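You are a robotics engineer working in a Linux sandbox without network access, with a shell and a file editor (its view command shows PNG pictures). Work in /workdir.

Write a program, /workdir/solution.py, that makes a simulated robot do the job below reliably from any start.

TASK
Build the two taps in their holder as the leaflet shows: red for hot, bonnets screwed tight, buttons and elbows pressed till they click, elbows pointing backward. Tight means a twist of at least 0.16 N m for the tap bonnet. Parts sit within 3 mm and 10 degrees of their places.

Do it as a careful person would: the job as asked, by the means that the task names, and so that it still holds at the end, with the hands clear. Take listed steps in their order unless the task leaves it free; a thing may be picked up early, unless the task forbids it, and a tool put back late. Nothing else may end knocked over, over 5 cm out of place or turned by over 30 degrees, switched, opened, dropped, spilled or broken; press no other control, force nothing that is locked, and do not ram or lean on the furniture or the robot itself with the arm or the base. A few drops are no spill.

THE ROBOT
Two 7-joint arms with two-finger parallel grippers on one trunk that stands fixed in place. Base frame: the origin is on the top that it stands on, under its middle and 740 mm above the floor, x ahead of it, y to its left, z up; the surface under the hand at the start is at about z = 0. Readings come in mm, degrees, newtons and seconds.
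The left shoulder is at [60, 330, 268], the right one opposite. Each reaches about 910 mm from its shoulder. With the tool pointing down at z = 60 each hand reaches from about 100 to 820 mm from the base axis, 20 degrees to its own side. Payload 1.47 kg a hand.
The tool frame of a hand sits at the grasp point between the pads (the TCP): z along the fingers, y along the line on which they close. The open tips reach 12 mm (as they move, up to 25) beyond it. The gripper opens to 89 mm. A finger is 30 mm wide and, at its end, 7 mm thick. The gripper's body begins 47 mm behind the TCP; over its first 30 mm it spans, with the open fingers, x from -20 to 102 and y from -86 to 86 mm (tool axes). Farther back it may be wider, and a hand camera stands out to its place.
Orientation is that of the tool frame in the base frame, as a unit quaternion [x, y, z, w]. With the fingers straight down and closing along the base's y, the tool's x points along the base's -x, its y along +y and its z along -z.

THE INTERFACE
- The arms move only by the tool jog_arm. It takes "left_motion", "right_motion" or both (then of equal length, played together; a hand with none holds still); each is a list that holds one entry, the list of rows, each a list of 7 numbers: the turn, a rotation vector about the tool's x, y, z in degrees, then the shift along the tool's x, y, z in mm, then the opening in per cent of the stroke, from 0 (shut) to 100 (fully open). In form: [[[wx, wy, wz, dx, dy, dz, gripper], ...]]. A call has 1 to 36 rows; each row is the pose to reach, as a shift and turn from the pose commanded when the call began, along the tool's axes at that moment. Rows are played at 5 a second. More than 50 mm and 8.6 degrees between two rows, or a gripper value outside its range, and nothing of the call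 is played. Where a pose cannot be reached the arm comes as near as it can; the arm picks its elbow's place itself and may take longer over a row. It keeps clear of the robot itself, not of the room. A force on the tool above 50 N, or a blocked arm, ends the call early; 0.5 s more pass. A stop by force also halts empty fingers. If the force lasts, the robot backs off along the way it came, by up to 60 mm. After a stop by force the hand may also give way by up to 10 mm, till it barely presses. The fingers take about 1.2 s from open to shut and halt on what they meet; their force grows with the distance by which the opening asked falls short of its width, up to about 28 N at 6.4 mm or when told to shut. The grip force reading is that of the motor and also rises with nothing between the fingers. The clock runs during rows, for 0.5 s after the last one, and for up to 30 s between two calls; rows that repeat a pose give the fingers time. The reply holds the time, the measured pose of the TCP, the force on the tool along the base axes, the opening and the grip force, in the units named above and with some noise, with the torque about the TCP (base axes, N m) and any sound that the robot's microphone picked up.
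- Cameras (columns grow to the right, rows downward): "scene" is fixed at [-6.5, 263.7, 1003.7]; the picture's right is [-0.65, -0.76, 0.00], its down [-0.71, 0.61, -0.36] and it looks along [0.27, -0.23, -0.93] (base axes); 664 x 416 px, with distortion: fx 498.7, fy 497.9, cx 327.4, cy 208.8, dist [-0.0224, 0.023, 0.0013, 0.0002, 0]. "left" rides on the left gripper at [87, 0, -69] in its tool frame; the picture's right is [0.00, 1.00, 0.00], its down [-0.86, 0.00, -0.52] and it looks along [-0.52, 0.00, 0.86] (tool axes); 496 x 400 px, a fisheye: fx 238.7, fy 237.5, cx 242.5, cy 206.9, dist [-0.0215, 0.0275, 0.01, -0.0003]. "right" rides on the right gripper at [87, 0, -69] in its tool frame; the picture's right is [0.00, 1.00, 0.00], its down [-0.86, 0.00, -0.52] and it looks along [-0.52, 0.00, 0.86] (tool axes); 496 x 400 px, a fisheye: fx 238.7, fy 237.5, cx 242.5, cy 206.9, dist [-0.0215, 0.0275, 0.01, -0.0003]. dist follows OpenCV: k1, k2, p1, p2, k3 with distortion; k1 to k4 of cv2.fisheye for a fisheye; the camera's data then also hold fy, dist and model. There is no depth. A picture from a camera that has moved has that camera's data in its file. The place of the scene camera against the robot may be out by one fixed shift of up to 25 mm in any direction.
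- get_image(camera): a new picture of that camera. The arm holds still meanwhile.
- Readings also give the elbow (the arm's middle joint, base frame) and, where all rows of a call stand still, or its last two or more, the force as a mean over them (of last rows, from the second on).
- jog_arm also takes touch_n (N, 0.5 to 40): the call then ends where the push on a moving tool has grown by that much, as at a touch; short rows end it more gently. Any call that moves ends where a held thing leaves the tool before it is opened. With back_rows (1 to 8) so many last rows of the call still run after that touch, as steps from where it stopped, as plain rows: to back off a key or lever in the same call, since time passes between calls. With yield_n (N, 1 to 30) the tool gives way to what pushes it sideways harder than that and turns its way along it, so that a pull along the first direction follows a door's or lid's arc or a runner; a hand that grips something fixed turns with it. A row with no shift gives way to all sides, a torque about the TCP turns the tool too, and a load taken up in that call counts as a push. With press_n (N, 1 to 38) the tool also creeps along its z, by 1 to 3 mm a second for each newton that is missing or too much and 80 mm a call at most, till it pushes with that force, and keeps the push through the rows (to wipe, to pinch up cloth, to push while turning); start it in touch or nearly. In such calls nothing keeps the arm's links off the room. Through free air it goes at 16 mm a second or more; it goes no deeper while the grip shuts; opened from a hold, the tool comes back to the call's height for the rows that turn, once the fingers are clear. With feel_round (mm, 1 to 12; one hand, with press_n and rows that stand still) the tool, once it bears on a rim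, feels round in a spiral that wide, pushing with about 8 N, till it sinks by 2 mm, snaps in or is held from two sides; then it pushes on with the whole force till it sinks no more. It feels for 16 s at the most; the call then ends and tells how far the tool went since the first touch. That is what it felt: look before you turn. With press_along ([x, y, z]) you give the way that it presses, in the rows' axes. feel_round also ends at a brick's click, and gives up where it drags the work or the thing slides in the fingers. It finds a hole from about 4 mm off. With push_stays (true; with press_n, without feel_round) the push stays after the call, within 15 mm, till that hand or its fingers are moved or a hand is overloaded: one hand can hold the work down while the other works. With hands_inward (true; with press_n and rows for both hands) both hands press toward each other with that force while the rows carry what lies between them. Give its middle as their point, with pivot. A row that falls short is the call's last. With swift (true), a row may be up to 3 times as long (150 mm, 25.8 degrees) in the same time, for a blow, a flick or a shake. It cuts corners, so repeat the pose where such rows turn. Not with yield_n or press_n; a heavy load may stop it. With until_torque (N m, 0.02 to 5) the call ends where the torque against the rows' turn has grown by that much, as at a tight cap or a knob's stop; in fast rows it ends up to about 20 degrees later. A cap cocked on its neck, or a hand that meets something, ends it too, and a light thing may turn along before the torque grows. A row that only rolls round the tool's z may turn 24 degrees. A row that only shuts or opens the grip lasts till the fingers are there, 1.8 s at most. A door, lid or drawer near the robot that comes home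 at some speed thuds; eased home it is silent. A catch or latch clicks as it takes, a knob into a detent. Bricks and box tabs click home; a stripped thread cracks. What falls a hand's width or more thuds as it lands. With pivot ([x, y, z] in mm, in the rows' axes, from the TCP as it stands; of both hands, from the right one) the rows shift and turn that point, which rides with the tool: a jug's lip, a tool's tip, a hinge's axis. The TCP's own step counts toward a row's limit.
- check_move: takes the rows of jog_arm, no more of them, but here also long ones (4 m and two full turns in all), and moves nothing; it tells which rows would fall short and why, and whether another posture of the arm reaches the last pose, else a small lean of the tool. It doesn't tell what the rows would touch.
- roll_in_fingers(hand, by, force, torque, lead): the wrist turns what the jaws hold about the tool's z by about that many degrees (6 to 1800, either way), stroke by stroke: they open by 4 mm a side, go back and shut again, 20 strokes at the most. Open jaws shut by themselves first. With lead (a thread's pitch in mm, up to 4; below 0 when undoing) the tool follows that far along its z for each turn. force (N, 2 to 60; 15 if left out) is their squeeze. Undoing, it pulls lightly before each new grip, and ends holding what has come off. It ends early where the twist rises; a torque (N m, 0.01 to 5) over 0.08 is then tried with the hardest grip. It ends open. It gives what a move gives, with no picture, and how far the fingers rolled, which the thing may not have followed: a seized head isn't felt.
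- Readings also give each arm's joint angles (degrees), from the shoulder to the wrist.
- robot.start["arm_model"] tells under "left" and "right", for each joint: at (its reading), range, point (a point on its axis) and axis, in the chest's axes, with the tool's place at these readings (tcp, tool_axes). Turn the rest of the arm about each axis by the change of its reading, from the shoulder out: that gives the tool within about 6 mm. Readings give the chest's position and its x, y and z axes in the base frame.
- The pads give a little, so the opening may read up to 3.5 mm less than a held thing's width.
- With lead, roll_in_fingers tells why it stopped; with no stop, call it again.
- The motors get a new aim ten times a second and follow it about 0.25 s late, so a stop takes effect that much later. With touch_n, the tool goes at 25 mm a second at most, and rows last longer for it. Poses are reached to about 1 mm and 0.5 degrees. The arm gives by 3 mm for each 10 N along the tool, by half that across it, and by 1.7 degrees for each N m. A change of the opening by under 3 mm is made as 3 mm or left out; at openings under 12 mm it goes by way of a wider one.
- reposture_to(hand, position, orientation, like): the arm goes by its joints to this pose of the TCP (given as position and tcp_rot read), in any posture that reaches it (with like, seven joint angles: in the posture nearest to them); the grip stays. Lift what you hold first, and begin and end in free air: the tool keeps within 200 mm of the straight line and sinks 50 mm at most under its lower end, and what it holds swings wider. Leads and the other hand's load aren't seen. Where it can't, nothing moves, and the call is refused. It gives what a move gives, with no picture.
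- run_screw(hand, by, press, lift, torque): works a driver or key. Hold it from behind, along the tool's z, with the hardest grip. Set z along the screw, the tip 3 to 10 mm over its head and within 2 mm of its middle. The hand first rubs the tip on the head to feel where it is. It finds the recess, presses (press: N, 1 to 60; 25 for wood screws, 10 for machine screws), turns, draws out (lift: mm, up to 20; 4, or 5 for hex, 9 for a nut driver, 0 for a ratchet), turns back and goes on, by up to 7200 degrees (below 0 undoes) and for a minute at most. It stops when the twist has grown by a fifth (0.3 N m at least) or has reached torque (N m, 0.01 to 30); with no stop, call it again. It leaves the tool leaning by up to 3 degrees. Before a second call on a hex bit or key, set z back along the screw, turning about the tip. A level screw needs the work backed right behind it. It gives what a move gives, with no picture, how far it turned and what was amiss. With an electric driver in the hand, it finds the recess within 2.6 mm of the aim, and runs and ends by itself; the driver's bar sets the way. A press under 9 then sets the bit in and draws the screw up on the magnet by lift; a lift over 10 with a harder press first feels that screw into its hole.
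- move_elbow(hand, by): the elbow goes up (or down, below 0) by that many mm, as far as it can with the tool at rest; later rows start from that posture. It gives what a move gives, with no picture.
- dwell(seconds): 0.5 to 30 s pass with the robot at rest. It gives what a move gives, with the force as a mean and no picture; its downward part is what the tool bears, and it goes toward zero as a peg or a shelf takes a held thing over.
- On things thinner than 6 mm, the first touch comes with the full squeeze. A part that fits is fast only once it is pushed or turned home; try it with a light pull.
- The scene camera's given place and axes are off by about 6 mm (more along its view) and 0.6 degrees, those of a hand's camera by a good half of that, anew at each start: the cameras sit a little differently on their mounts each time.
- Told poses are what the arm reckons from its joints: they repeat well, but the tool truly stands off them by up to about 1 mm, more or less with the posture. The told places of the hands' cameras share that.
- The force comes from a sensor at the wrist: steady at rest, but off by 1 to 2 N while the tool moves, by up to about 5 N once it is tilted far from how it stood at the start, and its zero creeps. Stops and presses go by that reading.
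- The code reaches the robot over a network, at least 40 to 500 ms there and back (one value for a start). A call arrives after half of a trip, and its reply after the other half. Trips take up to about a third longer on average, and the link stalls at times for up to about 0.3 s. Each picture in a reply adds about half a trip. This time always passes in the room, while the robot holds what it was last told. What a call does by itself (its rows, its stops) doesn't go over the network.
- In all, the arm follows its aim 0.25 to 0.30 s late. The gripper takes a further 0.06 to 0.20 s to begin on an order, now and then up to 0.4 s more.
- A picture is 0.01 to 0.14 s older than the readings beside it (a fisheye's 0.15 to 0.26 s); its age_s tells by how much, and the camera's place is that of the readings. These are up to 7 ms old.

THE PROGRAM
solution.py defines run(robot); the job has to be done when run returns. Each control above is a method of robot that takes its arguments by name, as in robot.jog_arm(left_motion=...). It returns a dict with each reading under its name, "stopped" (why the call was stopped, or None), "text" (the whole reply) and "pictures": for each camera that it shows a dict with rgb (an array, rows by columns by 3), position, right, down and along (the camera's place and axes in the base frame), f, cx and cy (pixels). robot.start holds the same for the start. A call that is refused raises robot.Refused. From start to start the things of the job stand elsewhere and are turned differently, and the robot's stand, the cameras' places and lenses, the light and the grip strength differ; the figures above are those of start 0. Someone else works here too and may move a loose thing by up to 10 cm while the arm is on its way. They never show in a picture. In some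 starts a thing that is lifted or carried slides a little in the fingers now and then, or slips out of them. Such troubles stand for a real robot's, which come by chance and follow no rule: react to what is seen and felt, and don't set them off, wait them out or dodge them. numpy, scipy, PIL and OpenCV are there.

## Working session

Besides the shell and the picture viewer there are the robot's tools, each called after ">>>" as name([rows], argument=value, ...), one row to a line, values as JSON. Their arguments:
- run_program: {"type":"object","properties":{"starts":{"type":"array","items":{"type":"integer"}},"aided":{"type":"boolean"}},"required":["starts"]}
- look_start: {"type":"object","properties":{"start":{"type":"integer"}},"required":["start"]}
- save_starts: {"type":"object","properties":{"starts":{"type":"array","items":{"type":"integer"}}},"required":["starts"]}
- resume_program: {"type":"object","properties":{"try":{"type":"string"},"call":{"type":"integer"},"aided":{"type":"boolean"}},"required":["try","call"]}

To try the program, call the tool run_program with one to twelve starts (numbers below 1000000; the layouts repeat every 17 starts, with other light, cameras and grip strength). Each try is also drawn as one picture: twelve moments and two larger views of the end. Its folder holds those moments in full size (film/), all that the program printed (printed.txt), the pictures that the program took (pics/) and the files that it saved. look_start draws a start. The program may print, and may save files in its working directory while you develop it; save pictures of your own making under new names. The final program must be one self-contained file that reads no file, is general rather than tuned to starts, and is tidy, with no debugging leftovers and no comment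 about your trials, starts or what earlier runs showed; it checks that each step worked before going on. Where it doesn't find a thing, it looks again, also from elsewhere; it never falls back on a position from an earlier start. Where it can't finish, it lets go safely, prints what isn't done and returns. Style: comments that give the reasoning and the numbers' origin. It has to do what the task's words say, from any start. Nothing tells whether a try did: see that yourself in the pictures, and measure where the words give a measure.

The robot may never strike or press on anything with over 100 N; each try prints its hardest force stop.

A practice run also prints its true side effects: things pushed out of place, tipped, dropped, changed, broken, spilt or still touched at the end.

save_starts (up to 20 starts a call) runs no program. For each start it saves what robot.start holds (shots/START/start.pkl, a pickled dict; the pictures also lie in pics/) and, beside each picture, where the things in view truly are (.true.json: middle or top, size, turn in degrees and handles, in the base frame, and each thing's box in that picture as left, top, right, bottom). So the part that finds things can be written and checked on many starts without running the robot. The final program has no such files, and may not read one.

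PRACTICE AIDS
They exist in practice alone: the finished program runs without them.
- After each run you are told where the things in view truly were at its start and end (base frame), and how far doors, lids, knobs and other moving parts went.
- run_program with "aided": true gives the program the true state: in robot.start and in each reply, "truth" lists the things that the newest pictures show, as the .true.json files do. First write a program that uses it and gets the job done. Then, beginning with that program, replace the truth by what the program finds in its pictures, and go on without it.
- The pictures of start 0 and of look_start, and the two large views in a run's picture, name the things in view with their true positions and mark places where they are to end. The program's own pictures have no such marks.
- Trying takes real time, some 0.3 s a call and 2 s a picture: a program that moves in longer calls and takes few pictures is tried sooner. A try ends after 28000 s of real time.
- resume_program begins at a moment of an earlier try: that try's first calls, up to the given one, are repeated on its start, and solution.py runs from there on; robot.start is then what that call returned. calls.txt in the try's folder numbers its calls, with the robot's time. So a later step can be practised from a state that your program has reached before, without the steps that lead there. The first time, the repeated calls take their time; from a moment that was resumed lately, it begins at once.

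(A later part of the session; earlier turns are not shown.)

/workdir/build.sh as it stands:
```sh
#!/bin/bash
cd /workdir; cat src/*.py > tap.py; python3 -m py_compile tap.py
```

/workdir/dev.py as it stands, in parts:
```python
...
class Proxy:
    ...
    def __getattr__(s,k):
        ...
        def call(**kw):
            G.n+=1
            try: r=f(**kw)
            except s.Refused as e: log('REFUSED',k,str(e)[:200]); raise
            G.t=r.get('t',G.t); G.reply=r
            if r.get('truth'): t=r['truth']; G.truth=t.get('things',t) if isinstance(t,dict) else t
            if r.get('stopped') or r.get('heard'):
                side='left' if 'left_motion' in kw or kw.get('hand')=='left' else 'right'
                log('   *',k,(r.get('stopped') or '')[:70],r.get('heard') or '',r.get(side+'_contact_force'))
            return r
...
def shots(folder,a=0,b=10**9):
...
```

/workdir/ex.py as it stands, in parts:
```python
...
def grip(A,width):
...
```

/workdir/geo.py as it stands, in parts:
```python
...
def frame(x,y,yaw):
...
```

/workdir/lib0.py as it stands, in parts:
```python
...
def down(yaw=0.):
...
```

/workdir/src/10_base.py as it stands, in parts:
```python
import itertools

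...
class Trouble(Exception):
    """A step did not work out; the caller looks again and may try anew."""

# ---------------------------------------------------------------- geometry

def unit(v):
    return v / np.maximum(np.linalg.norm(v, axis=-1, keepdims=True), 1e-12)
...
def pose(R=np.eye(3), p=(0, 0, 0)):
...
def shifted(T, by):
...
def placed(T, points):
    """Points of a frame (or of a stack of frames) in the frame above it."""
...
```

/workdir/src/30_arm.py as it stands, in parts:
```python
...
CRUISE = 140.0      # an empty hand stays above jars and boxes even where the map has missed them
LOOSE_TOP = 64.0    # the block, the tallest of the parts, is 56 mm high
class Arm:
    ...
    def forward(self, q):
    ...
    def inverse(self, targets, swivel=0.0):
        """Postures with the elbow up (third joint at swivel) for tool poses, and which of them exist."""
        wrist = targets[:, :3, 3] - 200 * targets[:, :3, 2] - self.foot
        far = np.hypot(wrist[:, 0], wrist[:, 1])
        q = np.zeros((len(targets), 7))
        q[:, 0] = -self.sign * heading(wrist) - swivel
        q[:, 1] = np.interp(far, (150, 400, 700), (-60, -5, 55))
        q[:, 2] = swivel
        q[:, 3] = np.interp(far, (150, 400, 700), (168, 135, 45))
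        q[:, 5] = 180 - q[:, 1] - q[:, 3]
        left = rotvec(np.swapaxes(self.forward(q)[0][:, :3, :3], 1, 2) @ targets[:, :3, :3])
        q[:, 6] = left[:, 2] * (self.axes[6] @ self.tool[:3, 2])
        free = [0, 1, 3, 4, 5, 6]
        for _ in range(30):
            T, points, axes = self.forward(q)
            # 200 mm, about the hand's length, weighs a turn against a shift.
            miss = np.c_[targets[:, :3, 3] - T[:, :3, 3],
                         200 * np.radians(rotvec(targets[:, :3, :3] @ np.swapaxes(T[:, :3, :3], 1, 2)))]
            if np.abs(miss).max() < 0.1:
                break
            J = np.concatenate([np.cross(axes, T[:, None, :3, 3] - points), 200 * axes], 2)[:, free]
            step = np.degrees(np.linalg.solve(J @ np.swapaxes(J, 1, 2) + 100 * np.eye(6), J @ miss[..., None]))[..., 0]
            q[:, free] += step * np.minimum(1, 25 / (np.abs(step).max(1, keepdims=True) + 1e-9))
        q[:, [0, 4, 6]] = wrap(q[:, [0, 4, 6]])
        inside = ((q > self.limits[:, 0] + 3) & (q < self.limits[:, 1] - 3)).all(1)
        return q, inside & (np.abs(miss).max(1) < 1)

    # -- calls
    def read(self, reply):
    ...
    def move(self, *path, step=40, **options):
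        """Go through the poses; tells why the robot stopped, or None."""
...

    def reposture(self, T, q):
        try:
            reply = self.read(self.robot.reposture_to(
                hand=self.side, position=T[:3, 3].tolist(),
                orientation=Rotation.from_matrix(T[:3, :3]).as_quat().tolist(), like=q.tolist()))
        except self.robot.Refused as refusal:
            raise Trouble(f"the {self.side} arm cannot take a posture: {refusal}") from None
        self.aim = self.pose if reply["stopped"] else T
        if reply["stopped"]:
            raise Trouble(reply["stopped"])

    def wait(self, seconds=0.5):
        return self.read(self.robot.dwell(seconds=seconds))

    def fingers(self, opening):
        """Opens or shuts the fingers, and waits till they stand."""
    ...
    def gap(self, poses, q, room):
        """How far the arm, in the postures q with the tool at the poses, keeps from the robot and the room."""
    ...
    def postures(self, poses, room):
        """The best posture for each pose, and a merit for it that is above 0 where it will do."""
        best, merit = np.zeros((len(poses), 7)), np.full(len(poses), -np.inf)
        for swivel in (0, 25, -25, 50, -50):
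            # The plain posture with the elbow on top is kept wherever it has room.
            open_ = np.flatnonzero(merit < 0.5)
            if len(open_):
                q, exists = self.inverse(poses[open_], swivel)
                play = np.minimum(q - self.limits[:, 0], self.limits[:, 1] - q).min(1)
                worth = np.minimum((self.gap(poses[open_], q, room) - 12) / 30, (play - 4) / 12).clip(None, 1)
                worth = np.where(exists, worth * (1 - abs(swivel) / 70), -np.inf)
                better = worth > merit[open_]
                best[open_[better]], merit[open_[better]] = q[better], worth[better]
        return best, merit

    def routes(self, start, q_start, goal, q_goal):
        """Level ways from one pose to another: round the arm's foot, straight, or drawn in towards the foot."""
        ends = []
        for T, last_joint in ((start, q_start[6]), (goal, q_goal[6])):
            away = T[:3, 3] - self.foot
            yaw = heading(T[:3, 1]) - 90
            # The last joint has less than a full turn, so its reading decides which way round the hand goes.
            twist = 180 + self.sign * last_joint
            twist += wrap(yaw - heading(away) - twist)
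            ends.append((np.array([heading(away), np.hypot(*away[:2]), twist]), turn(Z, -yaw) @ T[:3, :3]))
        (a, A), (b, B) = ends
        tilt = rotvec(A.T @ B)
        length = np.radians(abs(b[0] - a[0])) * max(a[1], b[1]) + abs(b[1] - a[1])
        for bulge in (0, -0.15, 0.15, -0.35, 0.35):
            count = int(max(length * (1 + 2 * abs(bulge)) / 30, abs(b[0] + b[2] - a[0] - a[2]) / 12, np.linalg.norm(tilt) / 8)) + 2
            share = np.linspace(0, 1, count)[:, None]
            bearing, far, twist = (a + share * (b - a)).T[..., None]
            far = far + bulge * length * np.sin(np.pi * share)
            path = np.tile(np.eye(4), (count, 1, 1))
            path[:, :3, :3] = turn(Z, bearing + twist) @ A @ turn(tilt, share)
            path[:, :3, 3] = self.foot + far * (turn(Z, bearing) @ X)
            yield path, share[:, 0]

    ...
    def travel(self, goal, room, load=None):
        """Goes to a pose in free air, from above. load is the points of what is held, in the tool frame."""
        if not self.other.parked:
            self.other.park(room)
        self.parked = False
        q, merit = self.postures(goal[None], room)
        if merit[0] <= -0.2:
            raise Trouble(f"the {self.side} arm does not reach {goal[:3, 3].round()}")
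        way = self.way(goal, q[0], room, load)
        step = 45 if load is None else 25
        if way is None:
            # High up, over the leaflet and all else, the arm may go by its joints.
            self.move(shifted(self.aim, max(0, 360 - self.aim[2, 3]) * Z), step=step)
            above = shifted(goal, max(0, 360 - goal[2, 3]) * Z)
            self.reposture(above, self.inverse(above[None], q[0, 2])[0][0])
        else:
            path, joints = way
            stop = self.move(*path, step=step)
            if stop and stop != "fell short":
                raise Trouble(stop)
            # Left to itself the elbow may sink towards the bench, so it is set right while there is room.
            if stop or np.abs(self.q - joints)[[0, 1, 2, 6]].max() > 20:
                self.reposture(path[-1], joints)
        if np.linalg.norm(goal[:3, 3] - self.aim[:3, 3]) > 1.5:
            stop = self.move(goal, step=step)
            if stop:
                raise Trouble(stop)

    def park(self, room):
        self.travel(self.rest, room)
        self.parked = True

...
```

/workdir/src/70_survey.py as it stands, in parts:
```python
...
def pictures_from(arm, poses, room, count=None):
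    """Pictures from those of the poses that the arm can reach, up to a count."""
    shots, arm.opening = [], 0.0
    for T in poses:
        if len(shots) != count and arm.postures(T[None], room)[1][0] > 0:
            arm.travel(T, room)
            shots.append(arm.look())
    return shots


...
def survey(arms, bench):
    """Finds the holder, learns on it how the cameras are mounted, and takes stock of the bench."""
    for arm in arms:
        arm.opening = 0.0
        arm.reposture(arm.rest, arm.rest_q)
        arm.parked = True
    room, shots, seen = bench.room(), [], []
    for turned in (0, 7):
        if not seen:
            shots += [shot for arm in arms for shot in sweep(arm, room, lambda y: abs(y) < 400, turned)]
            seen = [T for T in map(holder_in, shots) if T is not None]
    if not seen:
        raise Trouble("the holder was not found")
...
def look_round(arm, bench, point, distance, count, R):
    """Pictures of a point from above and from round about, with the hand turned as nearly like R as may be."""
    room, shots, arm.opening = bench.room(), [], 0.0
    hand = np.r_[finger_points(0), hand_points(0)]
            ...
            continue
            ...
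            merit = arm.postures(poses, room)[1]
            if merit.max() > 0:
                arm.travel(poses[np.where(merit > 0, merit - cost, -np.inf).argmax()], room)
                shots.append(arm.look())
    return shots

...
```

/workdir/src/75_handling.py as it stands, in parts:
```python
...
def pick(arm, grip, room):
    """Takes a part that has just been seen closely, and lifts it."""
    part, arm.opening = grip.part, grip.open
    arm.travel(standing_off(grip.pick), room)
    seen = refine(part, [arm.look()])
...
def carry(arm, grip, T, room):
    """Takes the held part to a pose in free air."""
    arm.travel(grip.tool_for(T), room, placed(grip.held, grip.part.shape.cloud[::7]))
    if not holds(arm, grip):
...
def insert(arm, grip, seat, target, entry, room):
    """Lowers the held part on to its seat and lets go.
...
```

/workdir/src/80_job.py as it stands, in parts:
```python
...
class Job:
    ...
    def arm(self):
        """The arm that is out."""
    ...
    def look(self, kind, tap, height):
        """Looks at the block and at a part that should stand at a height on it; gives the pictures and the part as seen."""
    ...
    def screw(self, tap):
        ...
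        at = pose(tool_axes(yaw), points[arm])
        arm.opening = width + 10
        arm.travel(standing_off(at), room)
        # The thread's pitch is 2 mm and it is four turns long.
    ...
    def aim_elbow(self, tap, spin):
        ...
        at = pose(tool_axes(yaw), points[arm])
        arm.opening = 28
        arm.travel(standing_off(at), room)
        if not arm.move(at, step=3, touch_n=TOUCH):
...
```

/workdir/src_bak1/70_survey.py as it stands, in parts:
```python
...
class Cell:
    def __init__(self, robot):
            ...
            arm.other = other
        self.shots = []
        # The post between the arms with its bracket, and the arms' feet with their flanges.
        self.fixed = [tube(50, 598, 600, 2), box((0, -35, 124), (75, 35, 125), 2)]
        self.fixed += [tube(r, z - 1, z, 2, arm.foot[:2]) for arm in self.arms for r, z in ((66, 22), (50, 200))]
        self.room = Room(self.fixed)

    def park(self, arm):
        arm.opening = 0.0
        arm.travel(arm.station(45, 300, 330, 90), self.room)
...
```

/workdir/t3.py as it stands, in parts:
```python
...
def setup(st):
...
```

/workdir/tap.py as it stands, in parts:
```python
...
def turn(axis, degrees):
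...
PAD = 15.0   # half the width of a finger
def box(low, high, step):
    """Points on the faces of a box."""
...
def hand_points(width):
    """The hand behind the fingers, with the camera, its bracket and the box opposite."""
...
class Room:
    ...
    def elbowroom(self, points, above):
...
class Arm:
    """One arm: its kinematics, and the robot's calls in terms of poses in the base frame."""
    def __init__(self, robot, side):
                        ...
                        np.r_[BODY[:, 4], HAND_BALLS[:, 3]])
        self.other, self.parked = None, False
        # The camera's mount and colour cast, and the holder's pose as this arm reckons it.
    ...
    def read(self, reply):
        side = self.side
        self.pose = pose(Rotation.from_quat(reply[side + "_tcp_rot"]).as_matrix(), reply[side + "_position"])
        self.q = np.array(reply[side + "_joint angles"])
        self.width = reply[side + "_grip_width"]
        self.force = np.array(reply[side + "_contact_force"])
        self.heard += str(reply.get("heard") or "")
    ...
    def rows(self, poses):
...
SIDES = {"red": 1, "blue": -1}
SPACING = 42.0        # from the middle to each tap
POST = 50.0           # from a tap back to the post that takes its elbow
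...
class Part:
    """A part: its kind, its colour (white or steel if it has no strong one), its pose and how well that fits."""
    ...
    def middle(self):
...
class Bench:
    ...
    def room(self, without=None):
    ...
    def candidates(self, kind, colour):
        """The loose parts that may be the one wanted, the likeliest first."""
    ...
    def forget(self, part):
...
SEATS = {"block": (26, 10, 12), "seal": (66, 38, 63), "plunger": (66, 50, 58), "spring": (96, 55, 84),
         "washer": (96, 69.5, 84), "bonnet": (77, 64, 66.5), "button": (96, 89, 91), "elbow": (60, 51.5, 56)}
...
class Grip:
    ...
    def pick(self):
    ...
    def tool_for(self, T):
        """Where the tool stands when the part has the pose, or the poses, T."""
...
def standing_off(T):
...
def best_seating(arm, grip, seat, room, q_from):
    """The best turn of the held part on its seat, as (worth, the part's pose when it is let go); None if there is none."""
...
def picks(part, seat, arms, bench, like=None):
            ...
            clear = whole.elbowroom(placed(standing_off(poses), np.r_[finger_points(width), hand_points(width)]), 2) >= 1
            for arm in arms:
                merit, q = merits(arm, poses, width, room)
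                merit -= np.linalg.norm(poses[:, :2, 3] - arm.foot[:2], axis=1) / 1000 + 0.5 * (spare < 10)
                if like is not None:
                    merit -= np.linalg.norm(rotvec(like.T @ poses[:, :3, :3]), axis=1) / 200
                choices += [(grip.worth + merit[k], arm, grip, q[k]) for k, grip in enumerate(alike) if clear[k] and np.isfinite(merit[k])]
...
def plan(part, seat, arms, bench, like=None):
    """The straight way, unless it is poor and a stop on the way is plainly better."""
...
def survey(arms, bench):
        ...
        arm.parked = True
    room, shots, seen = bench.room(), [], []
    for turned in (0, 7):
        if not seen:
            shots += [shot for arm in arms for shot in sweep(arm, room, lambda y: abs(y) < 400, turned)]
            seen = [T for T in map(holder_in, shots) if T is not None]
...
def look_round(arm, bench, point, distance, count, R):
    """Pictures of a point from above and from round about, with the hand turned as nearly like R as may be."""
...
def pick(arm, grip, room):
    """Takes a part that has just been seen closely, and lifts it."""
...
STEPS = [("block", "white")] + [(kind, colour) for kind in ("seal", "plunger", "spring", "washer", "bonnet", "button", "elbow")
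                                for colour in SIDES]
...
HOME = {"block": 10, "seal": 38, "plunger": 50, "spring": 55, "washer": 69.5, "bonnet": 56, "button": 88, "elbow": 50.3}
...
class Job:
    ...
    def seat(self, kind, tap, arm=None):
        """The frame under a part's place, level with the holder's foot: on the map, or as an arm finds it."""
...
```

```bash
cd /workdir && cp -r src src_bak2 && python3 - <<'E'
import re
s=open('src/30_arm.py').read()
a=s.index('    def routes(self'); b=s.index('    def park(self')
new='''    def clearance(self, q, room, points):
        """The room, up to 14 mm, round the arm and round points that ride with the tool; their lowest; the tool's places."""
        poses = self.forward(q)[0]
        cloud = placed(poses, points)
        return np.minimum(self.gap(poses, q, room) + 4, room.elbowroom(cloud, 8)).clip(None, 14), cloud[..., 2].min(1), poses[:, :3, 3]

    def above(self, T, swivel, room, points):
        """The lowest pose over T that is in free air, and its posture."""
        rises = np.arange(0, 161, 10.0)
        poses = np.array([shifted(T, rise * Z) for rise in rises])
        q, exists = self.inverse(poses, swivel)
        clear, lowest, _ = self.clearance(q, room, points)
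        best = np.argmax(clear + np.minimum(lowest - LOOSE_TOP, 0) - rises / 30 - 1000 * ~exists)
        return poses[best], q[best]

    def way(self, goal, room, points, cruise, barred):
        """The postures through which the joints can go to the goal, all at an even pace; None if there are none."""
        # On the way the shoulder may lean back and the elbow open, which both raise the hand.
        stops = np.array([self.q + share * (goal - self.q) + (0, -back, 0, -wider, 0, back + wider, 0)
                          for share in (0, 0.2, 0.5, 0.8, 1) for back in (-20, 0, 8, 20, 35) for wider in (0, 10, 25, 45)] + [self.rest_q])
        stops = np.r_[stops, stops * (1, 1, 0, 1, 0, 1, 1) + stops[:, 2:3] * (1, 0, 0, 0, 0, 0, 0)]
        ends, _, places = self.clearance(np.array([self.q, goal]), room, points)

        def free(q):
            # Near its ends a way may be as narrow and as low as they are.
            clear, lowest, path = self.clearance(q, room, points)
            away = np.linalg.norm((path[:, None] - places)[..., :2], axis=2)
            return (clear >= (ends - 1 + 0.1 * away).min(1).clip(None, 14)) & (lowest > np.minimum(cruise, LOOSE_TOP - 15 + away.min(1) / 2)), path

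        def passable(a, b):
            good, path = free(np.linspace(a, b, int(np.abs(b - a)[:6].max() / 2.5 + abs(b - a)[6] / 10) + 3))
            # The robot refuses a way that strays 200 mm from the straight line or sinks by 50.
            stray = np.linalg.norm(path - np.linspace(path[0], path[-1], len(path)), axis=1).max()
            return good.all() and stray < 170 and path[:, 2].min() > path[[0, -1], 2].min() - 35

        if not barred and passable(self.q, goal):
            return [goal]
        stops = stops[(self.play(stops) > 8) & free(stops)[0]]
        stops = np.array([self.q, goal] + [q for q in stops if all(np.abs(q - other).max() > 15 for other in barred)])
        # A call takes as long as 50 degrees of a joint do. Each stretch is checked only once it is wanted.
        apart = np.abs(stops[:, None] - stops)
        cost, checked = 50 + apart.max(2) + 0.3 * apart.sum(2), set()
        cost[0, 1] = 0
        for _ in range(400):
            before, route = sparse.csgraph.dijkstra(cost, indices=0, return_predecessors=True)[1], [1]
            if before[1] < 0:
                break
            while route[0] != 0:
                route.insert(0, before[route[0]])
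            for stretch in zip(route, route[1:]):
                if stretch not in checked and not passable(*stops[list(stretch)]):
                    cost[stretch] = 0
                    break
                checked.add(stretch)
            else:
                return stops[route[1:]]
        return None

    def travel(self, goal, room, opening, load=None):
        """Goes to a pose in free air, from above, and sets the fingers. load is the points of what is held, in the tool frame."""
        if not self.other.parked:
            self.other.park(room)
        self.parked = False
        q, merit = self.postures(goal[None], room)
        if merit[0] <= -0.2:
            raise Trouble(f"the {self.side} arm does not reach {goal[:3, 3].round()}")
        width = max(opening, self.width)
        points = np.r_[box((-PAD, -width / 2 - 14, 0), (PAD, width / 2 + 14, 25), 12), hand_points(width)]
        # A load is kept low, so that it does not fall far, yet above any part that someone may have moved.
        points, cruise = (points, CRUISE) if load is None else (np.r_[points, load], LOOSE_TOP)
        start = self.above(self.aim, self.q[2], room, points)[0]
        if start[2, 3] > self.aim[2, 3]:
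            stop = self.move(start, step=20)
            if stop and stop != "fell short":
                raise Trouble(stop)
        # Between the two ends the arm goes by its joints, for only so is it known where the elbow will be.
        over, q = self.above(goal, q[0, 2], room, points)
        barred = []
        while True:
            stops = self.way(q, room, points, cruise, barred) if len(barred) < 4 else None
            if stops is None:
                raise Trouble(f"the {self.side} arm finds no way to {goal[:3, 3].round()}")
            failed = next((stop for stop in stops if not self.reposture(stop)), None)
            if failed is None:
                break
            barred.append(failed)
        if opening != self.opening:
            self.opening = opening
            self.move(self.aim)
        if over[2, 3] > goal[2, 3]:
            stop = self.move(goal, step=20)
            if stop:
                raise Trouble(stop)

'''
s=s[:a]+new+s[b:]
s=s.replace('''        self.travel(self.rest, room)
''','''        self.travel(self.rest, room, 0.0)
''')
a=s.index('    def reposture(self'); b=s.index('    def wait(self')
s=s[:a]+'''    def reposture(self, q):
        """Goes to a posture by the joints; tells whether the robot took it."""
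        T = self.forward(q[None])[0][0]
        try:
            reply = self.read(self.robot.reposture_to(
                hand=self.side, position=T[:3, 3].tolist(),
                orientation=Rotation.from_matrix(T[:3, :3]).as_quat().tolist(), like=q.tolist()))
        except self.robot.Refused:
            return False
        self.aim = self.pose if reply["stopped"] else T
        if reply["stopped"]:
            raise Trouble(reply["stopped"])
        return np.abs(self.q - q).max() < 25

'''+s[b:]
s=s.replace('''        inside = ((q > self.limits[:, 0] + 3) & (q < self.limits[:, 1] - 3)).all(1)
        return q, inside & (np.abs(miss).max(1) < 1)
''','''        return q, (self.play(q) > 3) & (np.abs(miss).max(1) < 1)

    def play(self, q):
        """How far each posture keeps from the joints' limits."""
        return np.minimum(q - self.limits[:, 0], self.limits[:, 1] - q).min(1)
''')
s=s.replace('''                play = np.minimum(q - self.limits[:, 0], self.limits[:, 1] - q).min(1)
                worth = np.minimum((self.gap(poses[open_], q, room) - 12) / 30, (play - 4) / 12).clip(None, 1)
''','''                worth = np.minimum((self.gap(poses[open_], q, room) - 12) / 30, (self.play(q) - 4) / 12).clip(None, 1)
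''')
open('src/30_arm.py','w').write(s)

s=open('src/70_survey.py').read()
s=s.replace('''    shots, arm.opening = [], 0.0
    for T in poses:
        if len(shots) != count and arm.postures(T[None], room)[1][0] > 0:
            arm.travel(T, room)
            shots.append(arm.look())
    return shots
''','''    shots = []
    for T in poses:
        if len(shots) != count and arm.postures(T[None], room)[1][0] > 0:
            with contextlib.suppress(NoWay):
                arm.travel(T, room, 0.0)
                shots.append(arm.look())
    return shots
''')
s=s.replace('''        arm.opening = 0.0
        arm.reposture(arm.rest, arm.rest_q)
''','''        arm.reposture(arm.rest_q)
''')
s=s.replace('room, shots, arm.opening = bench.room(), [], 0.0','room, shots = bench.room(), []')
s=s.replace('''            if merit.max() > 0:
                arm.travel(poses[np.where(merit > 0, merit - cost, -np.inf).argmax()], room)
                shots.append(arm.look())
''','''            best = np.argsort(np.where(merit > 0, cost - 2 * merit, np.inf))[:2]
            shots += pictures_from(arm, poses[best], room, 1)
''')
open('src/70_survey.py','w').write(s)

s=open('src/10_base.py').read()
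s=s.replace('import itertools','import contextlib\nimport itertools')
s=s.replace('''

# ---------------------------------------------------------------- geometry''','''

class NoWay(Trouble):
    """An arm cannot get to a pose."""


# ---------------------------------------------------------------- geometry''')
open('src/10_base.py','w').write(s)
s=open('src/30_arm.py').read()
s=s.replace('raise Trouble(f"the {self.side} arm does not reach','raise NoWay(f"the {self.side} arm does not reach').replace('raise Trouble(f"the {self.side} arm finds no way','raise NoWay(f"the {self.side} arm finds no way')
s=s.replace('''            stop = self.move(goal, step=20)
            if stop:
                raise Trouble(stop)
''','''            stop = self.move(goal, step=20)
            if stop == "fell short":
                raise NoWay(f"the {self.side} arm fell short of {goal[:3, 3].round()}")
            if stop:
                raise Trouble(stop)
''')
open('src/30_arm.py','w').write(s)

s=open('src/75_handling.py').read()
s=s.replace('''    part, arm.opening = grip.part, grip.open
    arm.travel(standing_off(grip.pick), room)''','''    part = grip.part
    arm.travel(standing_off(grip.pick), room, grip.open)''')
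s=s.replace('arm.travel(grip.tool_for(T), room, placed(','arm.travel(grip.tool_for(T), room, 0.0, placed(')
s=s.replace('''    arm.opening = 0.0
    arm.travel(shifted(touch, 8 * Z), room)''','''    arm.travel(shifted(touch, 8 * Z), room, 0.0)''')
open('src/75_handling.py','w').write(s)
s=open('src/80_job.py').read()
s=s.replace('''        arm.opening = width + 10
        arm.travel(standing_off(at), room)''','''        arm.travel(standing_off(at), room, width + 10)''')
s=s.replace('''        arm.opening = 28
        arm.travel(standing_off(at), room)''','''        arm.travel(standing_off(at), room, 28)''')
open('src/80_job.py','w').write(s)
E
./build.sh; grep -n "opening" src/*.py | grep -v "^src/30"; grep -n "class R0" -A8 ex.py
```

```text
src/65_grasp.py:15:    """A way to hold a part: its pose in the tool frame, its width there and the opening that the fingers need round it."""
src/75_handling.py:15:    """Whether the opening is the part's width; pads and rubber give, so it may read up to 3.5 mm less."""
src/75_handling.py:16:    return arm.opening == 0 and -3.5 < arm.width - grip.width < 2
10:class R0:
11-    def __init__(s,start): s.start=start
12-def arms_for(robot,st,state=None):
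13-    start=pickle.load(open(f'/workdir/shots/{st}/start.pkl','rb'))
14-    arms=[Arm(R0(start),s) for s in ('left','right')]
15-    for A in arms:
16-        A.robot=robot
17-        if A.side+'_position' in robot.start: A.read(robot.start); A.aim=A.pose; A.opening=min(100,A.width/0.888)
18-    if state:
```

```bash
cd /workdir && python3 - <<'E'
s=open('src/70_survey.py').read()
s=s.replace('''    for arm in arms:
        arm.reposture(arm.rest_q)
        arm.parked = True
    room, shots, seen = bench.room(), [], []
''','''    room, shots, seen = bench.room(), [], []
    for arm in arms:
        arm.park(room)
''')
open('src/70_survey.py','w').write(s)
s=open('src/30_arm.py').read()
s=s.replace("self.other, self.parked = None, False","self.other, self.parked = None, True")
open('src/30_arm.py','w').write(s)
E
./build.sh
cat > t8.py <<'E'
# kinematic dry run of travels with a fake robot
import tap
from tap import *
import pickle,sys,time
from t3 import setup
class Fake:
    class Refused(Exception): pass
    def __init__(s,arms): s.arms={a.side:a for a in arms}; s.q={a.side:a.q for a in arms}; s.w={a.side:0 for a in arms}; s.n=0; s.t=0; s.rep=0; s.qs=[]
    def reply(s):
        r={'stopped':None}
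        for k,a in s.arms.items():
            T=a.forward(s.q[k][None])[0][0]
            r.update({k+'_tcp_rot':Rotation.from_matrix(T[:3,:3]).as_quat(),k+'_position':T[:3,3],k+'_joint angles':s.q[k],k+'_grip_width':s.w[k],k+'_contact_force':[0,0,0]})
        s.n+=1; return r
    def reposture_to(s,hand,position,orientation,like):
        s.t+=.8+np.abs(s.q[hand]-like).max()/50; s.q[hand]=np.array(like); s.rep+=1; s.qs.append(like); return s.reply()
    def dwell(s,seconds): s.t+=seconds; return s.reply()
    def jog_arm(s,**k):
        side='left' if 'left_motion' in k else 'right'; a=s.arms[side]; rows=k[side+'_motion'][0]; r=rows[-1]
        T=a.aim@pose(turn(r[:3],1),r[3:6]); q,ok=a.inverse(T[None],s.q[side][2])
        if ok[0]: s.q[side]=q[0]
        s.w[side]=r[6]*.888; s.t+=.7+.2*len(rows); return s.reply()
Arm.look=lambda s:1
for st in map(int,sys.argv[1:]):
    B,arms=setup(st); H=B.holder; out=[]; t0=time.time(); F=Fake(arms); tw=0
    for a in arms: a.robot=F; a.opening=a.width=0.
    for sp in sorted(B.specks,key=lambda s:-s.score)[:max(0,2-sum(p.kind=='spring' for p in B.loose))]: B.specks.remove(sp); B.loose.append(sp)
    for kind,col in STEPS:
        c=B.candidates(kind,col)
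        if not c: continue
        p=c[0]; seat=H@pose(p=(POST*(kind=='elbow'),SIDES.get(col,0)*SPACING,0))
        P=plan(p,seat,arms,B); t1=time.time()
        if P.arm is not None:
            arm,g=P.arm,P.grip
            try:
                n=len(look_round(arm,B,p.middle,160,4,g.pick[:3,:3]))
                if n<4: out.append(f'{kind} {arm.side} views{n} {p.middle.round()}')
                arm.travel(standing_off(g.pick),B.room(),g.open); arm.move(g.pick); arm.fingers(0); arm.width=g.width
                B.forget(p); room=B.room(); load=placed(g.held,p.shape.cloud[::7])
                if P.stop is None:
                    S=best_seating(arm,g,seat,room,arm.q)[1]; S[2,3]=SEATS[kind][0]+15
                else: S=shifted(P.stop,15*Z)
                arm.travel(g.tool_for(S),room,0.,load)
                n=len(look_round(arm,B,seat[:3,3]+60*Z,150,3,arm.pose[:3,:3]))
                if n<3: out.append(f'seat {kind} {arm.side} views{n}')
            except Trouble as e: out.append(f'TROUBLE {kind} {e}')
        else: out.append('noplan '+kind)
        tw+=time.time()-t1
        B.forget(p); B.fitted.append(Part(kind,p.colour,shifted(seat,HOME[kind]*Z)))
    qs=np.array(F.qs)
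    print(st,'%.0fs travel cpu %.0f'%(time.time()-t0,tw),'rep',F.rep,'t',round(F.t),qs.min(0).round(),qs.max(0).round(),' | '.join(out),flush=True)
E
(timeout 560 python3 t8.py 102 103 104 105 106 107 108 109 110 > /tmp/a.txt 2>&1 &) ; timeout 560 python3 t8.py 111 112 113 114 115 116 117 118; sleep 5; cat /tmp/a.txt
```

```text
111 22s travel cpu 9 rep 169 t 407 [ -45.  -73.  -50.   71.  -49.   18. -163.] [135.  43.  50. 176.  48.  98. 160.] 
112 55s travel cpu 11 rep 170 t 432 [-133. -106.  -50.   64.  -52.   22. -163.] [127.  49.   0. 175.  48. 111. 164.] TROUBLE button the left arm does not reach [26. 95. 60.]
113 20s travel cpu 11 rep 172 t 410 [ -67.  -71.    0.   43.  -31.   20. -162.] [ 75.  63.  50. 175.  61. 109. 160.] 
114 42s travel cpu 15 rep 169 t 418 [ -45.  -85.  -50.   54.  -48.   19. -162.] [123.  59.  50. 175.  48.  91. 163.] 
115 18s travel cpu 10 rep 170 t 442 [ -45. -100.  -50.   86.  -51.   18. -164.] [148.  35.   0. 176. 146. 102. 164.] 
116 18s travel cpu 10 rep 171 t 394 [ -54. -105.  -50.   35.  -51.   22. -164.] [ 83.  64.  50. 177.  74. 107. 162.] 
117 21s travel cpu 12 rep 175 t 415 [-120.  -88.  -50.   23.  -50.   18. -163.] [ 84.  74.  50. 176.  69. 100. 161.] 
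118 28s travel cpu 21 rep 144 t 332 [ -45.  -78.  -50.   29. -109.    2. -164.] [125.  64.  50. 177.  24.  97. 172.] TROUBLE seal the right arm finds no way to [236. 293.  44.] | TROUBLE elbow the right arm finds no way to [368. -33.  93.] | elbow right views0 [ 390. -314.   10.] | TROUBLE elbow the right arm finds no way to [ 393. -338.   51.]
102 34s travel cpu 21 rep 167 t 415 [ -45.  -93.  -50.   42.  -49.   16. -161.] [118.  64.  50. 176.  87.  97. 169.] elbow left views3 [  25. -225.   10.] | TROUBLE elbow the left arm finds no way to [   2. -206.   46.]
103 36s travel cpu 11 rep 156 t 376 [ -49.  -91.  -50.   68.  -62.   18. -162.] [ 81.  46.  25. 176.  29.  93. 161.] 
104 27s travel cpu 11 rep 171 t 412 [ -45.  -74.  -50.   32.  -49.   18. -161.] [120.  69.  25. 176.  83. 109. 160.] 
105 14s travel cpu 9 rep 165 t 395 [ -57. -101.  -50.   30.  -51.   17. -163.] [ 83.  69.   0. 173.  53. 105. 162.] 
106 39s travel cpu 11 rep 166 t 435 [-148. -103.  -50.   42.  -51.   13. -163.] [136.  63.  50. 177. 109. 107. 160.] noplan bonnet
107 20s travel cpu 10 rep 154 t 360 [ -63.  -88.  -50.   73.  -49.   19. -162.] [ 86.  46.  50. 176.  50.  92. 160.] TROUBLE elbow the left arm finds no way to [  89. -172.   46.]
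108 30s travel cpu 9 rep 168 t 412 [ -52.  -66.    0.   43.  -32.   17. -164.] [118.  63.   0. 175.  26. 100. 162.] 
109 17s travel cpu 10 rep 172 t 415 [ -45.  -47.  -25.   38.  -90.   14. -161.] [ 84.  74.  25. 172.  94.  94. 162.] 
```

```bash
cd /workdir
python3 - <<'E'
s=open('t8.py').read()
s=s.replace("Arm.look=lambda s:1\n","""Arm.look=lambda s:1
import os
if os.environ.get('V'):
    w=Arm.way
    def way(s,goal,room,points,cruise,barred):
        r=w(s,goal,room,points,cruise,barred)
        if r is None:
            np.set_printoptions(precision=0,suppress=True,linewidth=200)
            print('NOWAY',s.side,s.q,goal,s.clearance(np.array([s.q,goal]),room,points))
            q=np.linspace(s.q,goal,20); P=s.forward(q)[0]; print(' gap',s.gap(P,q,room),'\\n hand',room.elbowroom(placed(P,points),8),'\\n low',placed(P,points)[...,2].min(1))
        return r
    Arm.way=way
""")
open('t8.py','w').write(s)
E
(V=1 timeout 560 python3 t8.py 102 107 > /tmp/a.txt 2>&1 &) ; V=1 timeout 560 python3 t8.py 118; sleep 25; cat /tmp/a.txt
```

```text
NOWAY right [ 59.  64.  50.  49. -59.  95. -49.] [  68.   31.    0.  111.  115.   35. -140.] (array([14., 14.]), array([97., 69.]), array([[253., 305., 126.],
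       [236., 293.,  94.]]))
 gap [ 13.  -5. -39. -56. -43. -47. -52. -56. -57. -58. -61. -62. -56. -57. -61. -40.  -9.   3.  23.  50.] 
 hand [14  0  0  0  0  0  0  0  0  0  0  0  0  0  0  0  0  8 25 25] 
 low [97. 84. 75. 69. 63. 61. 61. 63. 67. 72. 78. 82. 86. 89. 90. 89. 86. 82. 76. 69.]
NOWAY right [120.  -1. -50. 170. -47.  68. 172.] [ 33.  17.   0. 117.  23.  69.  34.] (array([14., 14.]), array([20., 74.]), array([[ 222., -301.,   51.],
       [ 368.,  -33.,  103.]]))
 gap [ 37.  46.  55.  65.  76.  88. 100.  54.  59.  46.  52.  57.  41.  88.  94. 113. 150. 177. 185. 194.] 
 hand [25 25 25 25 25 25 14  3  0  0  0  0  0  0  0  0  0  0  0 14] 
 low [20. 19. 19. 18. 18. 17. 17. 17. 17. 18. 19. 21. 24. 27. 30. 34. 41. 49. 60. 74.]
NOWAY right [120.  -1. -50. 170. -47.  68. 172.] [ -10.   -0.    0.  143.    0.   37. -100.] (array([14., 14.]), array([25., 64.]), array([[ 222., -301.,   51.],
       [ 450., -401.,   89.]]))
 gap [ 37.  42.  50.  59.  71.  84.  81.  45.  52. 104. 115. 123. 127. 130. 134. 138. 141. 144. 148. 151.] 
 hand [25 25 25  0  0  0  0  0  0  0  0  0 25 14  5  0 25 25 25 25] 
 low [25. 18. 12.  7.  4.  3.  2.  2.  0.  0.  1.  4.  9. 15. 20. 26. 34. 43. 53. 64.]
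NOWAY right [120.  -1. -50. 170. -47.  68. 172.] [-10.  -6.   0. 149.   0.  37. -80.] (array([14., 14.]), array([25., 64.]), array([[ 222., -301.,   51.],
       [ 421., -396.,   89.]]))
 gap [ 37.  40.  45.  53.  62.  73.  81.  88.  75. 103. 112. 114. 117. 120. 123. 126. 128. 131. 134. 137.] 
 hand [25 25 25  0  0  0  0  0  0  0  0  0  0 25 25  8 25 25 25 25] 
 low [25. 17. 11.  6.  2.  0. -0.  1. -1. -1.  0.  3.  8. 13. 20. 27. 34. 43. 53. 64.]
NOWAY right [120.  -1. -50. 170. -47.  68. 172.] [ -12.  -13.    0.  154.    0.   39. -102.] (array([14., 14.]), array([25., 76.]), array([[ 222., -301.,   51.],
       [ 390., -401.,  101.]]))
 gap [ 37.  38.  43.  49.  57.  67.  79.  87.  96. 103. 105. 107. 109. 112. 114. 116. 118. 120. 122. 125.] 
 hand [25 25 25  0  0  0  0  0  0  0  0 25 25 25 25 25 25 25 25 25] 
 low [25. 17. 11.  6.  3.  2.  2.  2.  1.  2.  4.  9. 14. 21. 27. 35. 44. 54. 65. 76.]
NOWAY right [120.  -1. -50. 170. -47.  68. 172.] [-12. -19.   0. 160.   0.  40. -82.] (array([14., 14.]), array([25., 76.]), array([[ 222., -301.,   51.],
       [ 361., -396.,  101.]]))
 gap [ 37.  36.  38.  42.  48.  56.  66.  74.  82.  91.  97.  99. 100. 102. 103. 104. 106. 107. 109. 110.] 
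 hand [25 25 25  0  0  0  0  0  0  0  0 25 25 25 25 25 25 25 25 25] 
 low [25. 17. 10.  5.  2.  1.  1.  2.  1.  2.  5.  9. 14. 21. 29. 36. 45. 54. 65. 76.]
NOWAY right [120.  -1. -50. 170. -47.  68. 172.] [ -15.  -24.    0.  165.    0.   38. -105.] (array([14., 14.]), array([25., 64.]), array([[ 222., -301.,   51.],
       [ 331., -401.,   89.]]))
 gap [37. 35. 35. 38. 43. 50. 57. 61. 66. 74. 84. 90. 90. 91. 92. 92. 93. 94. 94. 95.] 
 hand [25 25 25  0  0  0  0  0  0  0  0  0 25 25 25 25 25 25 25 25] 
 low [25. 16.  9.  4.  0. -1. -0. -2. -3. -2.  0.  5. 10. 15. 21. 28. 36. 45. 55. 64.]
NOWAY right [120.  -1. -50. 170. -47.  68. 172.] [ -12.  -17.    0.  160.    0.   37. -122.] (array([14., 14.]), array([25., 64.]), array([[ 222., -301.,   51.],
       [ 360., -396.,   89.]]))
 gap [ 37.  37.  39.  44.  51.  60.  67.  72.  80.  89.  96.  97.  99. 100. 102. 103. 104. 106. 107. 108.] 
 hand [25 25 25  0  0  0  0  0  0  0  0  0 25 25 25 25 25 25 25 25] 
 low [25. 16.  9.  4.  1. -0. -0. -3. -4. -3. -0.  4.  9. 14. 19. 27. 35. 44. 54. 64.]
NOWAY right [120.  -1. -50. 170. -47.  68. 172.] [  8. -14.   0. 152. -27.  48. -63.] (array([14., 14.]), array([25., 89.]), array([[ 222., -301.,   51.],
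       [ 390., -347.,  118.]]))
 gap [ 37.  42.  49.  57.  67.  78.  91.  92. 100.  88.  74. 105. 112. 114. 116. 119. 121. 123. 126. 128.] 
 hand [25 25 25 25 25 25 25 25 25 25 25 25 25 25 25 25 25 25 25 25] 
 low [25. 20. 15. 12. 11. 10. 12. 14. 17. 19. 21. 25. 30. 36. 43. 51. 59. 69. 79. 89.]
NOWAY right [120.  -1. -50. 170. -47.  68. 172.] [  9. -17.   0. 153. -21.  55. -47.] (array([14., 14.]), array([25., 89.]), array([[ 222., -301.,   51.],
       [ 354., -341.,  118.]]))
 gap [ 37.  41.  46.  52.  60.  69.  80.  91. 100. 103.  98. 108. 110. 112. 115. 117. 119. 121. 124. 126.] 
 hand [25 25 25 25 25 25 25 25 25 25 25 25 25 25 25 25 25 25 25 25] 
 low [25. 21. 17. 15. 14. 14. 15. 18. 21. 24. 27. 30. 34. 40. 46. 54. 62. 70. 79. 89.]
NOWAY right [120.  -1. -50. 170. -47.  68. 172.] [  3.  -6.   0. 144. -28.  47. -67.] (array([14., 14.]), array([25., 91.]), array([[ 222., -301.,   51.],
       [ 438., -372.,  120.]]))
 gap [ 37.  45.  55.  66.  79.  93.  84.  92.  58.  66.  75. 122. 125. 129. 132. 135. 139. 142. 145. 149.] 
 hand [25 25 25 25 25 25 25 25 14 25 25 25 25 25 25 25 25 25 25 25] 
 low [25. 20. 16. 13. 12. 12. 13. 16. 19. 21. 23. 27. 32. 38. 45. 52. 61. 71. 81. 91.]
NOWAY right [120.  -1. -50. 170. -47.  68. 172.] [  4.  -8.   0. 145. -23.  54. -51.] (array([14., 14.]), array([25., 91.]), array([[ 222., -301.,   51.],
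       [ 402., -366.,  120.]]))
 gap [ 37.  44.  52.  61.  72.  84.  97.  92.  58.  66.  75. 120. 123. 127. 130. 133. 136. 140. 143. 146.] 
 hand [25 25 25 25 25 25 25 25 25 25 25 25 25 25 25 25 25 25 25 25] 
 low [25. 21. 18. 16. 15. 15. 17. 20. 23. 26. 28. 32. 36. 42. 48. 55. 63. 72. 81. 91.]
NOWAY right [120.  -1. -50. 170. -47.  68. 172.] [  4. -26.   0. 162. -27.  49. -67.] (array([14., 14.]), array([25., 91.]), array([[ 222., -301.,   51.],
       [ 343., -372.,  120.]]))
 gap [ 37.  39.  44.  49.  56.  65.  75.  87.  92.  93.  94.  95.  96.  97.  98.  99. 101. 102. 103. 104.] 
 hand [25 25 25 25 25 25 25 25 25 25 25 25 25 25 25 25 25 25 25 25] 
 low [25. 19. 14. 10.  9.  9. 10. 13. 15. 17. 20. 24. 30. 37. 44. 52. 61. 71. 81. 91.]
NOWAY right [120.  -1. -50. 170. -47.  68. 172.] [  3. -23.   0. 161. -31.  40. -84.] (array([14., 14.]), array([25., 91.]), array([[ 222., -301.,   51.],
       [ 379., -366.,  120.]]))
 gap [ 37.  40.  46.  53.  62.  73.  86.  91.  93.  94.  95.  96.  98.  99. 100. 102. 103. 104. 105. 107.] 
 hand [25 25 25  0  0  0  0  0 25 25 25 25 25 25 25 25 25 25 25 25] 
 low [25. 17. 11.  7.  5.  4.  5.  8.  9. 10. 14. 18. 24. 32. 40. 49. 59. 69. 80. 91.]
NOWAY right [120.  -1. -50. 170. -47.  68. 172.] [ -31.  -10.    0.  152.   28.   46. -122.] (array([14., 14.]), array([25., 70.]), array([[ 222., -301.,   51.],
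       [ 371., -450.,   98.]]))
 gap [ 37.  35.  37.  40.  45.  53.  56.  61.  70.  81.  94. 109. 113. 115. 118. 120. 122. 125. 127. 130.] 
 hand [25 25 25  0  0  0  0  0  0  0  0 25 25 25 25 25 25 25 25 25] 
 low [25. 18. 11.  7.  5.  4.  4.  1.  0.  2.  5. 10. 13. 17. 24. 33. 40. 48. 58. 70.]
NOWAY right [120.  -1. -50. 170. -47.  68. 172.] [ -26.    4.    0.  135.   16.   57. -147.] (array([14., 14.]), array([25., 70.]), array([[ 222., -301.,   51.],
       [ 410., -450.,   98.]]))
 gap [ 37.  43.  50.  59.  71.  75.  39.  88. 109. 120. 129. 135. 121. 129. 137. 153. 157. 162. 166. 170.] 
 hand [25 25 25 25 25 25 25 25 25 25 25 25 25 25 25 25 25 25 25 25] 
 low [25. 21. 17. 16. 15. 16. 16. 14. 13. 14. 17. 21. 22. 25. 30. 38. 43. 50. 59. 70.]
NOWAY right [120.  -1. -50. 170. -47.  68. 172.] [-18. -14.   0. 150.   0.  44. -68.] (array([14., 14.]), array([25., 99.]), array([[ 222., -301.,   51.],
       [ 392., -439.,  124.]]))
 gap [ 37.  39.  44.  50.  58.  68.  80.  93. 104. 107. 110. 112. 115. 118. 120. 123. 126. 128. 131. 134.] 
 hand [25 25 25 25  0  0  0 25 25 25 25 25 25 25 25 25 25 25 25 25] 
 low [25. 18. 13.  9.  6.  5.  6.  8. 10. 12. 15. 19. 26. 34. 42. 52. 62. 73. 86. 99.]
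NOWAY right [120.  -1. -50. 170. -47.  68. 172.] [ -23.    5.    0.  135.   24.   51. -130.] (array([14., 14.]), array([25., 70.]), array([[ 222., -301.,   51.],
       [ 448., -430.,   98.]]))
 gap [ 37.  42.  48.  56.  67.  76.  39.  69.  97. 121. 128. 135. 139. 128. 136. 153. 157. 162. 166. 170.] 
 hand [25 25 25 25 25 25 25 25  0  0 25 25 25 25 14 25 25 25 25 25] 
 low [25. 20. 15. 12. 11. 10. 11.  8.  7.  7. 10. 14. 16. 20. 25. 33. 40. 48. 57. 70.]
NOWAY right [120.  -1. -50. 170. -47.  68. 172.] [ -18.  -14.    0.  151.    0.   44. -148.] (array([14., 14.]), array([25., 99.]), array([[ 222., -301.,   51.],
       [ 389., -439.,  124.]]))
 gap [ 37.  40.  46.  53.  64.  77.  86.  94. 104. 106. 109. 112. 114. 117. 119. 122. 125. 127. 130. 132.] 
 hand [25 25 25 25  0  0  0  0  0 25 25 25 25 25 25 25 25 25 25 25] 
 low [25. 18. 12.  8.  7.  8.  8.  6.  7. 10. 15. 22. 27. 33. 42. 52. 62. 74. 86. 99.]
NOWAY right [120.  -1. -50. 170. -47.  68. 172.] [ -31.  -14.    0.  155.   22.   52. -136.] (array([14., 14.]), array([25., 70.]), array([[ 222., -301.,   51.],
       [ 333., -430.,   98.]]))
 gap [ 37.  36.  36.  39.  44.  51.  52.  54.  59.  67.  77.  89. 102. 110. 112. 114. 116. 118. 121. 123.] 
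 hand [25 25 25 25 25 25  0  0  0  0 25 25 25 25 25 25 25 25 25 25] 
 low [25. 18. 13. 10.  8.  9.  8.  6.  5.  7. 11. 15. 18. 22. 29. 37. 43. 50. 59. 70.]
NOWAY right [120.  -1. -50. 170. -47.  68. 172.] [ -28.    7.    0.  141.   47.   69. -150.] (array([14., 14.]), array([25., 64.]), array([[ 222., -301.,   51.],
       [ 393., -338.,   91.]]))
 gap [ 37.  36.  36.  37.  42.  46.  41.  40.  43.  50.  60.  75.  92. 105.  99. 105. 129. 134. 139. 145.] 
 hand [25 25 25  0  0  0  0  0  0  0  0  0  0 25 25 25 25 25 25 25] 
 low [25. 17. 11.  6.  4.  5.  3.  1.  3. -1.  1.  4.  8.  8. 12. 18. 23. 32. 46. 64.]
118 30s travel cpu 23 rep 144 t 332 [ -45.  -78.  -50.   29. -109.    2. -164.] [125.  64.  50. 177.  24.  97. 172.] TROUBLE seal the right arm finds no way to [236. 293.  44.] | TROUBLE elbow the right arm finds no way to [368. -33.  93.] | elbow right views0 [ 390. -314.   10.] | TROUBLE elbow the right arm finds no way to [ 393. -338.   51.]
NOWAY left [ 11. -70. -50. 175. -49.  73. -93.] [-10. -34.   0. 172.  -0.  42. 150.] (array([14., 14.]), array([78., 66.]), array([[231., 427., 103.],
       [298., 371.,  91.]]))
 gap [70. 70. 70. 71. 71. 72. 72. 72. 73. 73. 74. 74. 74. 75. 75. 76. 76. 76. 77. 77.] 
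 hand [14 14  8  8  8  8 14 14 14 14 14 25 25 25 25 25 25 25 25 25] 
 low [78. 81. 84. 87. 89. 91. 92. 93. 93. 93. 92. 91. 89. 87. 85. 82. 79. 75. 71. 66.]
NOWAY left [ 11. -70. -50. 175. -49.  73. -93.] [ 39. -64. -50. 176. -49.  67. 156.] (array([14., 14.]), array([78., 66.]), array([[231., 427., 103.],
       [260., 326.,  91.]]))
 gap [70. 69. 69. 69. 69. 69. 69. 69. 68. 68. 68. 68. 67. 67. 67. 67. 66. 66. 66. 66.] 
 hand [14 14 14 14 14  8  8 14 14 25 25 25 25 25 25 25 25 25 25 25] 
 low [78. 77. 77. 76. 76. 75. 74. 74. 73. 73. 72. 71. 71. 70. 69. 69. 68. 68. 67. 66.]
NOWAY left [-45. -35.   0. 131.   0.  84. -90.] [153.  36. -50. 110.  14.  37.  55.] (array([14., 14.]), array([305.,  72.]), array([[ 272.,  542.,  330.],
       [ -69., -237.,  101.]]))
 gap [ 177.  180.  182.  185.  187.  189.  192.  176.  164.  165.  183.  203.  205.  148.   79.   15. -177. -230. -231.   25.] 
 hand [25 25 25 25 25 25 25 25  8  8 14 25 25 25 25 25 25  0  0 14] 
 low [305. 296. 285. 273. 260. 246. 231. 216. 200. 184. 168. 152. 137. 123. 109.  97.  87.  79.  74.  72.]
NOWAY left [-45. -35.   0. 131.   0.  84. -90.] [150.  44. -50.  97.  16.  50.  75.] (array([14., 14.]), array([305.,  72.]), array([[ 272.,  542.,  330.],
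       [ -80., -254.,  101.]]))
 gap [ 177.  181.  185.  189.  193.  196.  200.  165.  149.  148.  163.  197.  220.  153.   80.    8. -180. -195. -135.   25.] 
 hand [25 25 25 25 25 25 25 25  0  0  0 14 25 25 25 25 14  0  0 14] 
 low [305. 297. 288. 278. 266. 253. 239. 225. 208. 192. 176. 160. 145. 130. 116. 103.  92.  83.  76.  72.]
NOWAY left [ 81.   3.   0. 141.  34.  25. -74.] [137.  24. -25. 111. -11.  54. 115.] (array([14., 14.]), array([72., 70.]), array([[ 112., -125.,  101.],
       [ -90., -163.,   98.]]))
 gap [  43.   38.   36.   36. -286. -286. -285. -285. -284. -284. -283. -282. -282. -264. -226. -224. -221. -184.   79.   82.] 
 hand [25 25 25 25 25 25 25 25 25 25 25 25 25 25 25 25 25 25 25 25] 
 low [72. 71. 69. 67. 66. 65. 64. 63. 62. 62. 61. 60. 60. 59. 59. 59. 60. 62. 65. 70.]
NOWAY left [ 81.   3.   0. 141.  34.  25. -74.] [153.  41. -50.  98.  15.  65. 115.] (array([14., 14.]), array([72., 70.]), array([[ 112., -125.,  101.],
       [ -88., -183.,   98.]]))
 gap [  43.   36.   33.   34.   33. -191. -193. -237. -239. -241. -243. -244. -254. -251. -247. -206. -133.   49.   63.   73.] 
 hand [25 25 25 25 25 14 14  8  8  8  8 14 14 25 25 25 25 25 25 25] 
 low [72. 67. 62. 57. 53. 49. 46. 42. 39. 36. 35. 35. 34. 35. 38. 41. 45. 51. 59. 70.]
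NOWAY left [ 81.   3.   0. 141.  34.  25. -74.] [136.  20. -25. 120. -17.  36.  82.] (array([14., 14.]), array([72., 70.]), array([[ 112., -125.,  101.],
       [ -97., -184.,   98.]]))
 gap [  43.   40.   38.   39. -290. -290. -290. -290. -332. -332. -332. -332. -291. -291. -291. -266. -263. -261. -223.   79.] 
 hand [25 25 25 25 25 25 25 14 14 14 14 14 14 25 25 25 25 25 25 25] 
 low [72. 71. 70. 69. 67. 66. 65. 65. 64. 63. 63. 63. 63. 63. 63. 63. 64. 65. 67. 70.]
NOWAY left [ 81.   3.   0. 141.  34.  25. -74.] [136.  28. -25. 107. -12.  47.  97.] (array([14., 14.]), array([72., 70.]), array([[ 112., -125.,  101.],
       [-109., -201.,   98.]]))
 gap [  43.   37.   34.   34. -288. -287. -287. -287. -287. -287. -286. -286. -235. -233. -231. -228. -190. -120. -121.   79.] 
 hand [25 25 25 25 25 14 14  8  8  8  8  8 14 14 25 25 25 25 25 25] 
 low [72. 71. 70. 68. 67. 66. 65. 64. 63. 62. 62. 61. 61. 61. 60. 61. 61. 63. 66. 70.]
NOWAY left [ 83.   3.   0. 141.  35.  32. -91.] [136.  24. -25. 126. -86.  45. 142.] (array([14., 14.]), array([70., 70.]), array([[  73., -111.,   98.],
       [   2., -206.,   96.]]))
 gap [  79.   75. -291. -294. -297. -300. -345. -348. -351. -355. -358. -361. -364. -367. -329. -332. -335. -226. -229.   60.] 
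 hand [25 25 14  8 14 14  8 14 14 14 14 14 14 14 25 25 25 25 25 25] 
 low [70. 62. 55. 49. 45. 42. 36. 30. 26. 22. 20. 18. 18. 19. 23. 29. 36. 46. 57. 70.]
102 39s travel cpu 25 rep 167 t 415 [ -45.  -93.  -50.   42.  -49.   16. -161.] [118.  64.  50. 176.  87.  97. 169.] elbow left views3 [  25. -225.   10.] | TROUBLE elbow the left arm finds no way to [   2. -206.   46.]
```

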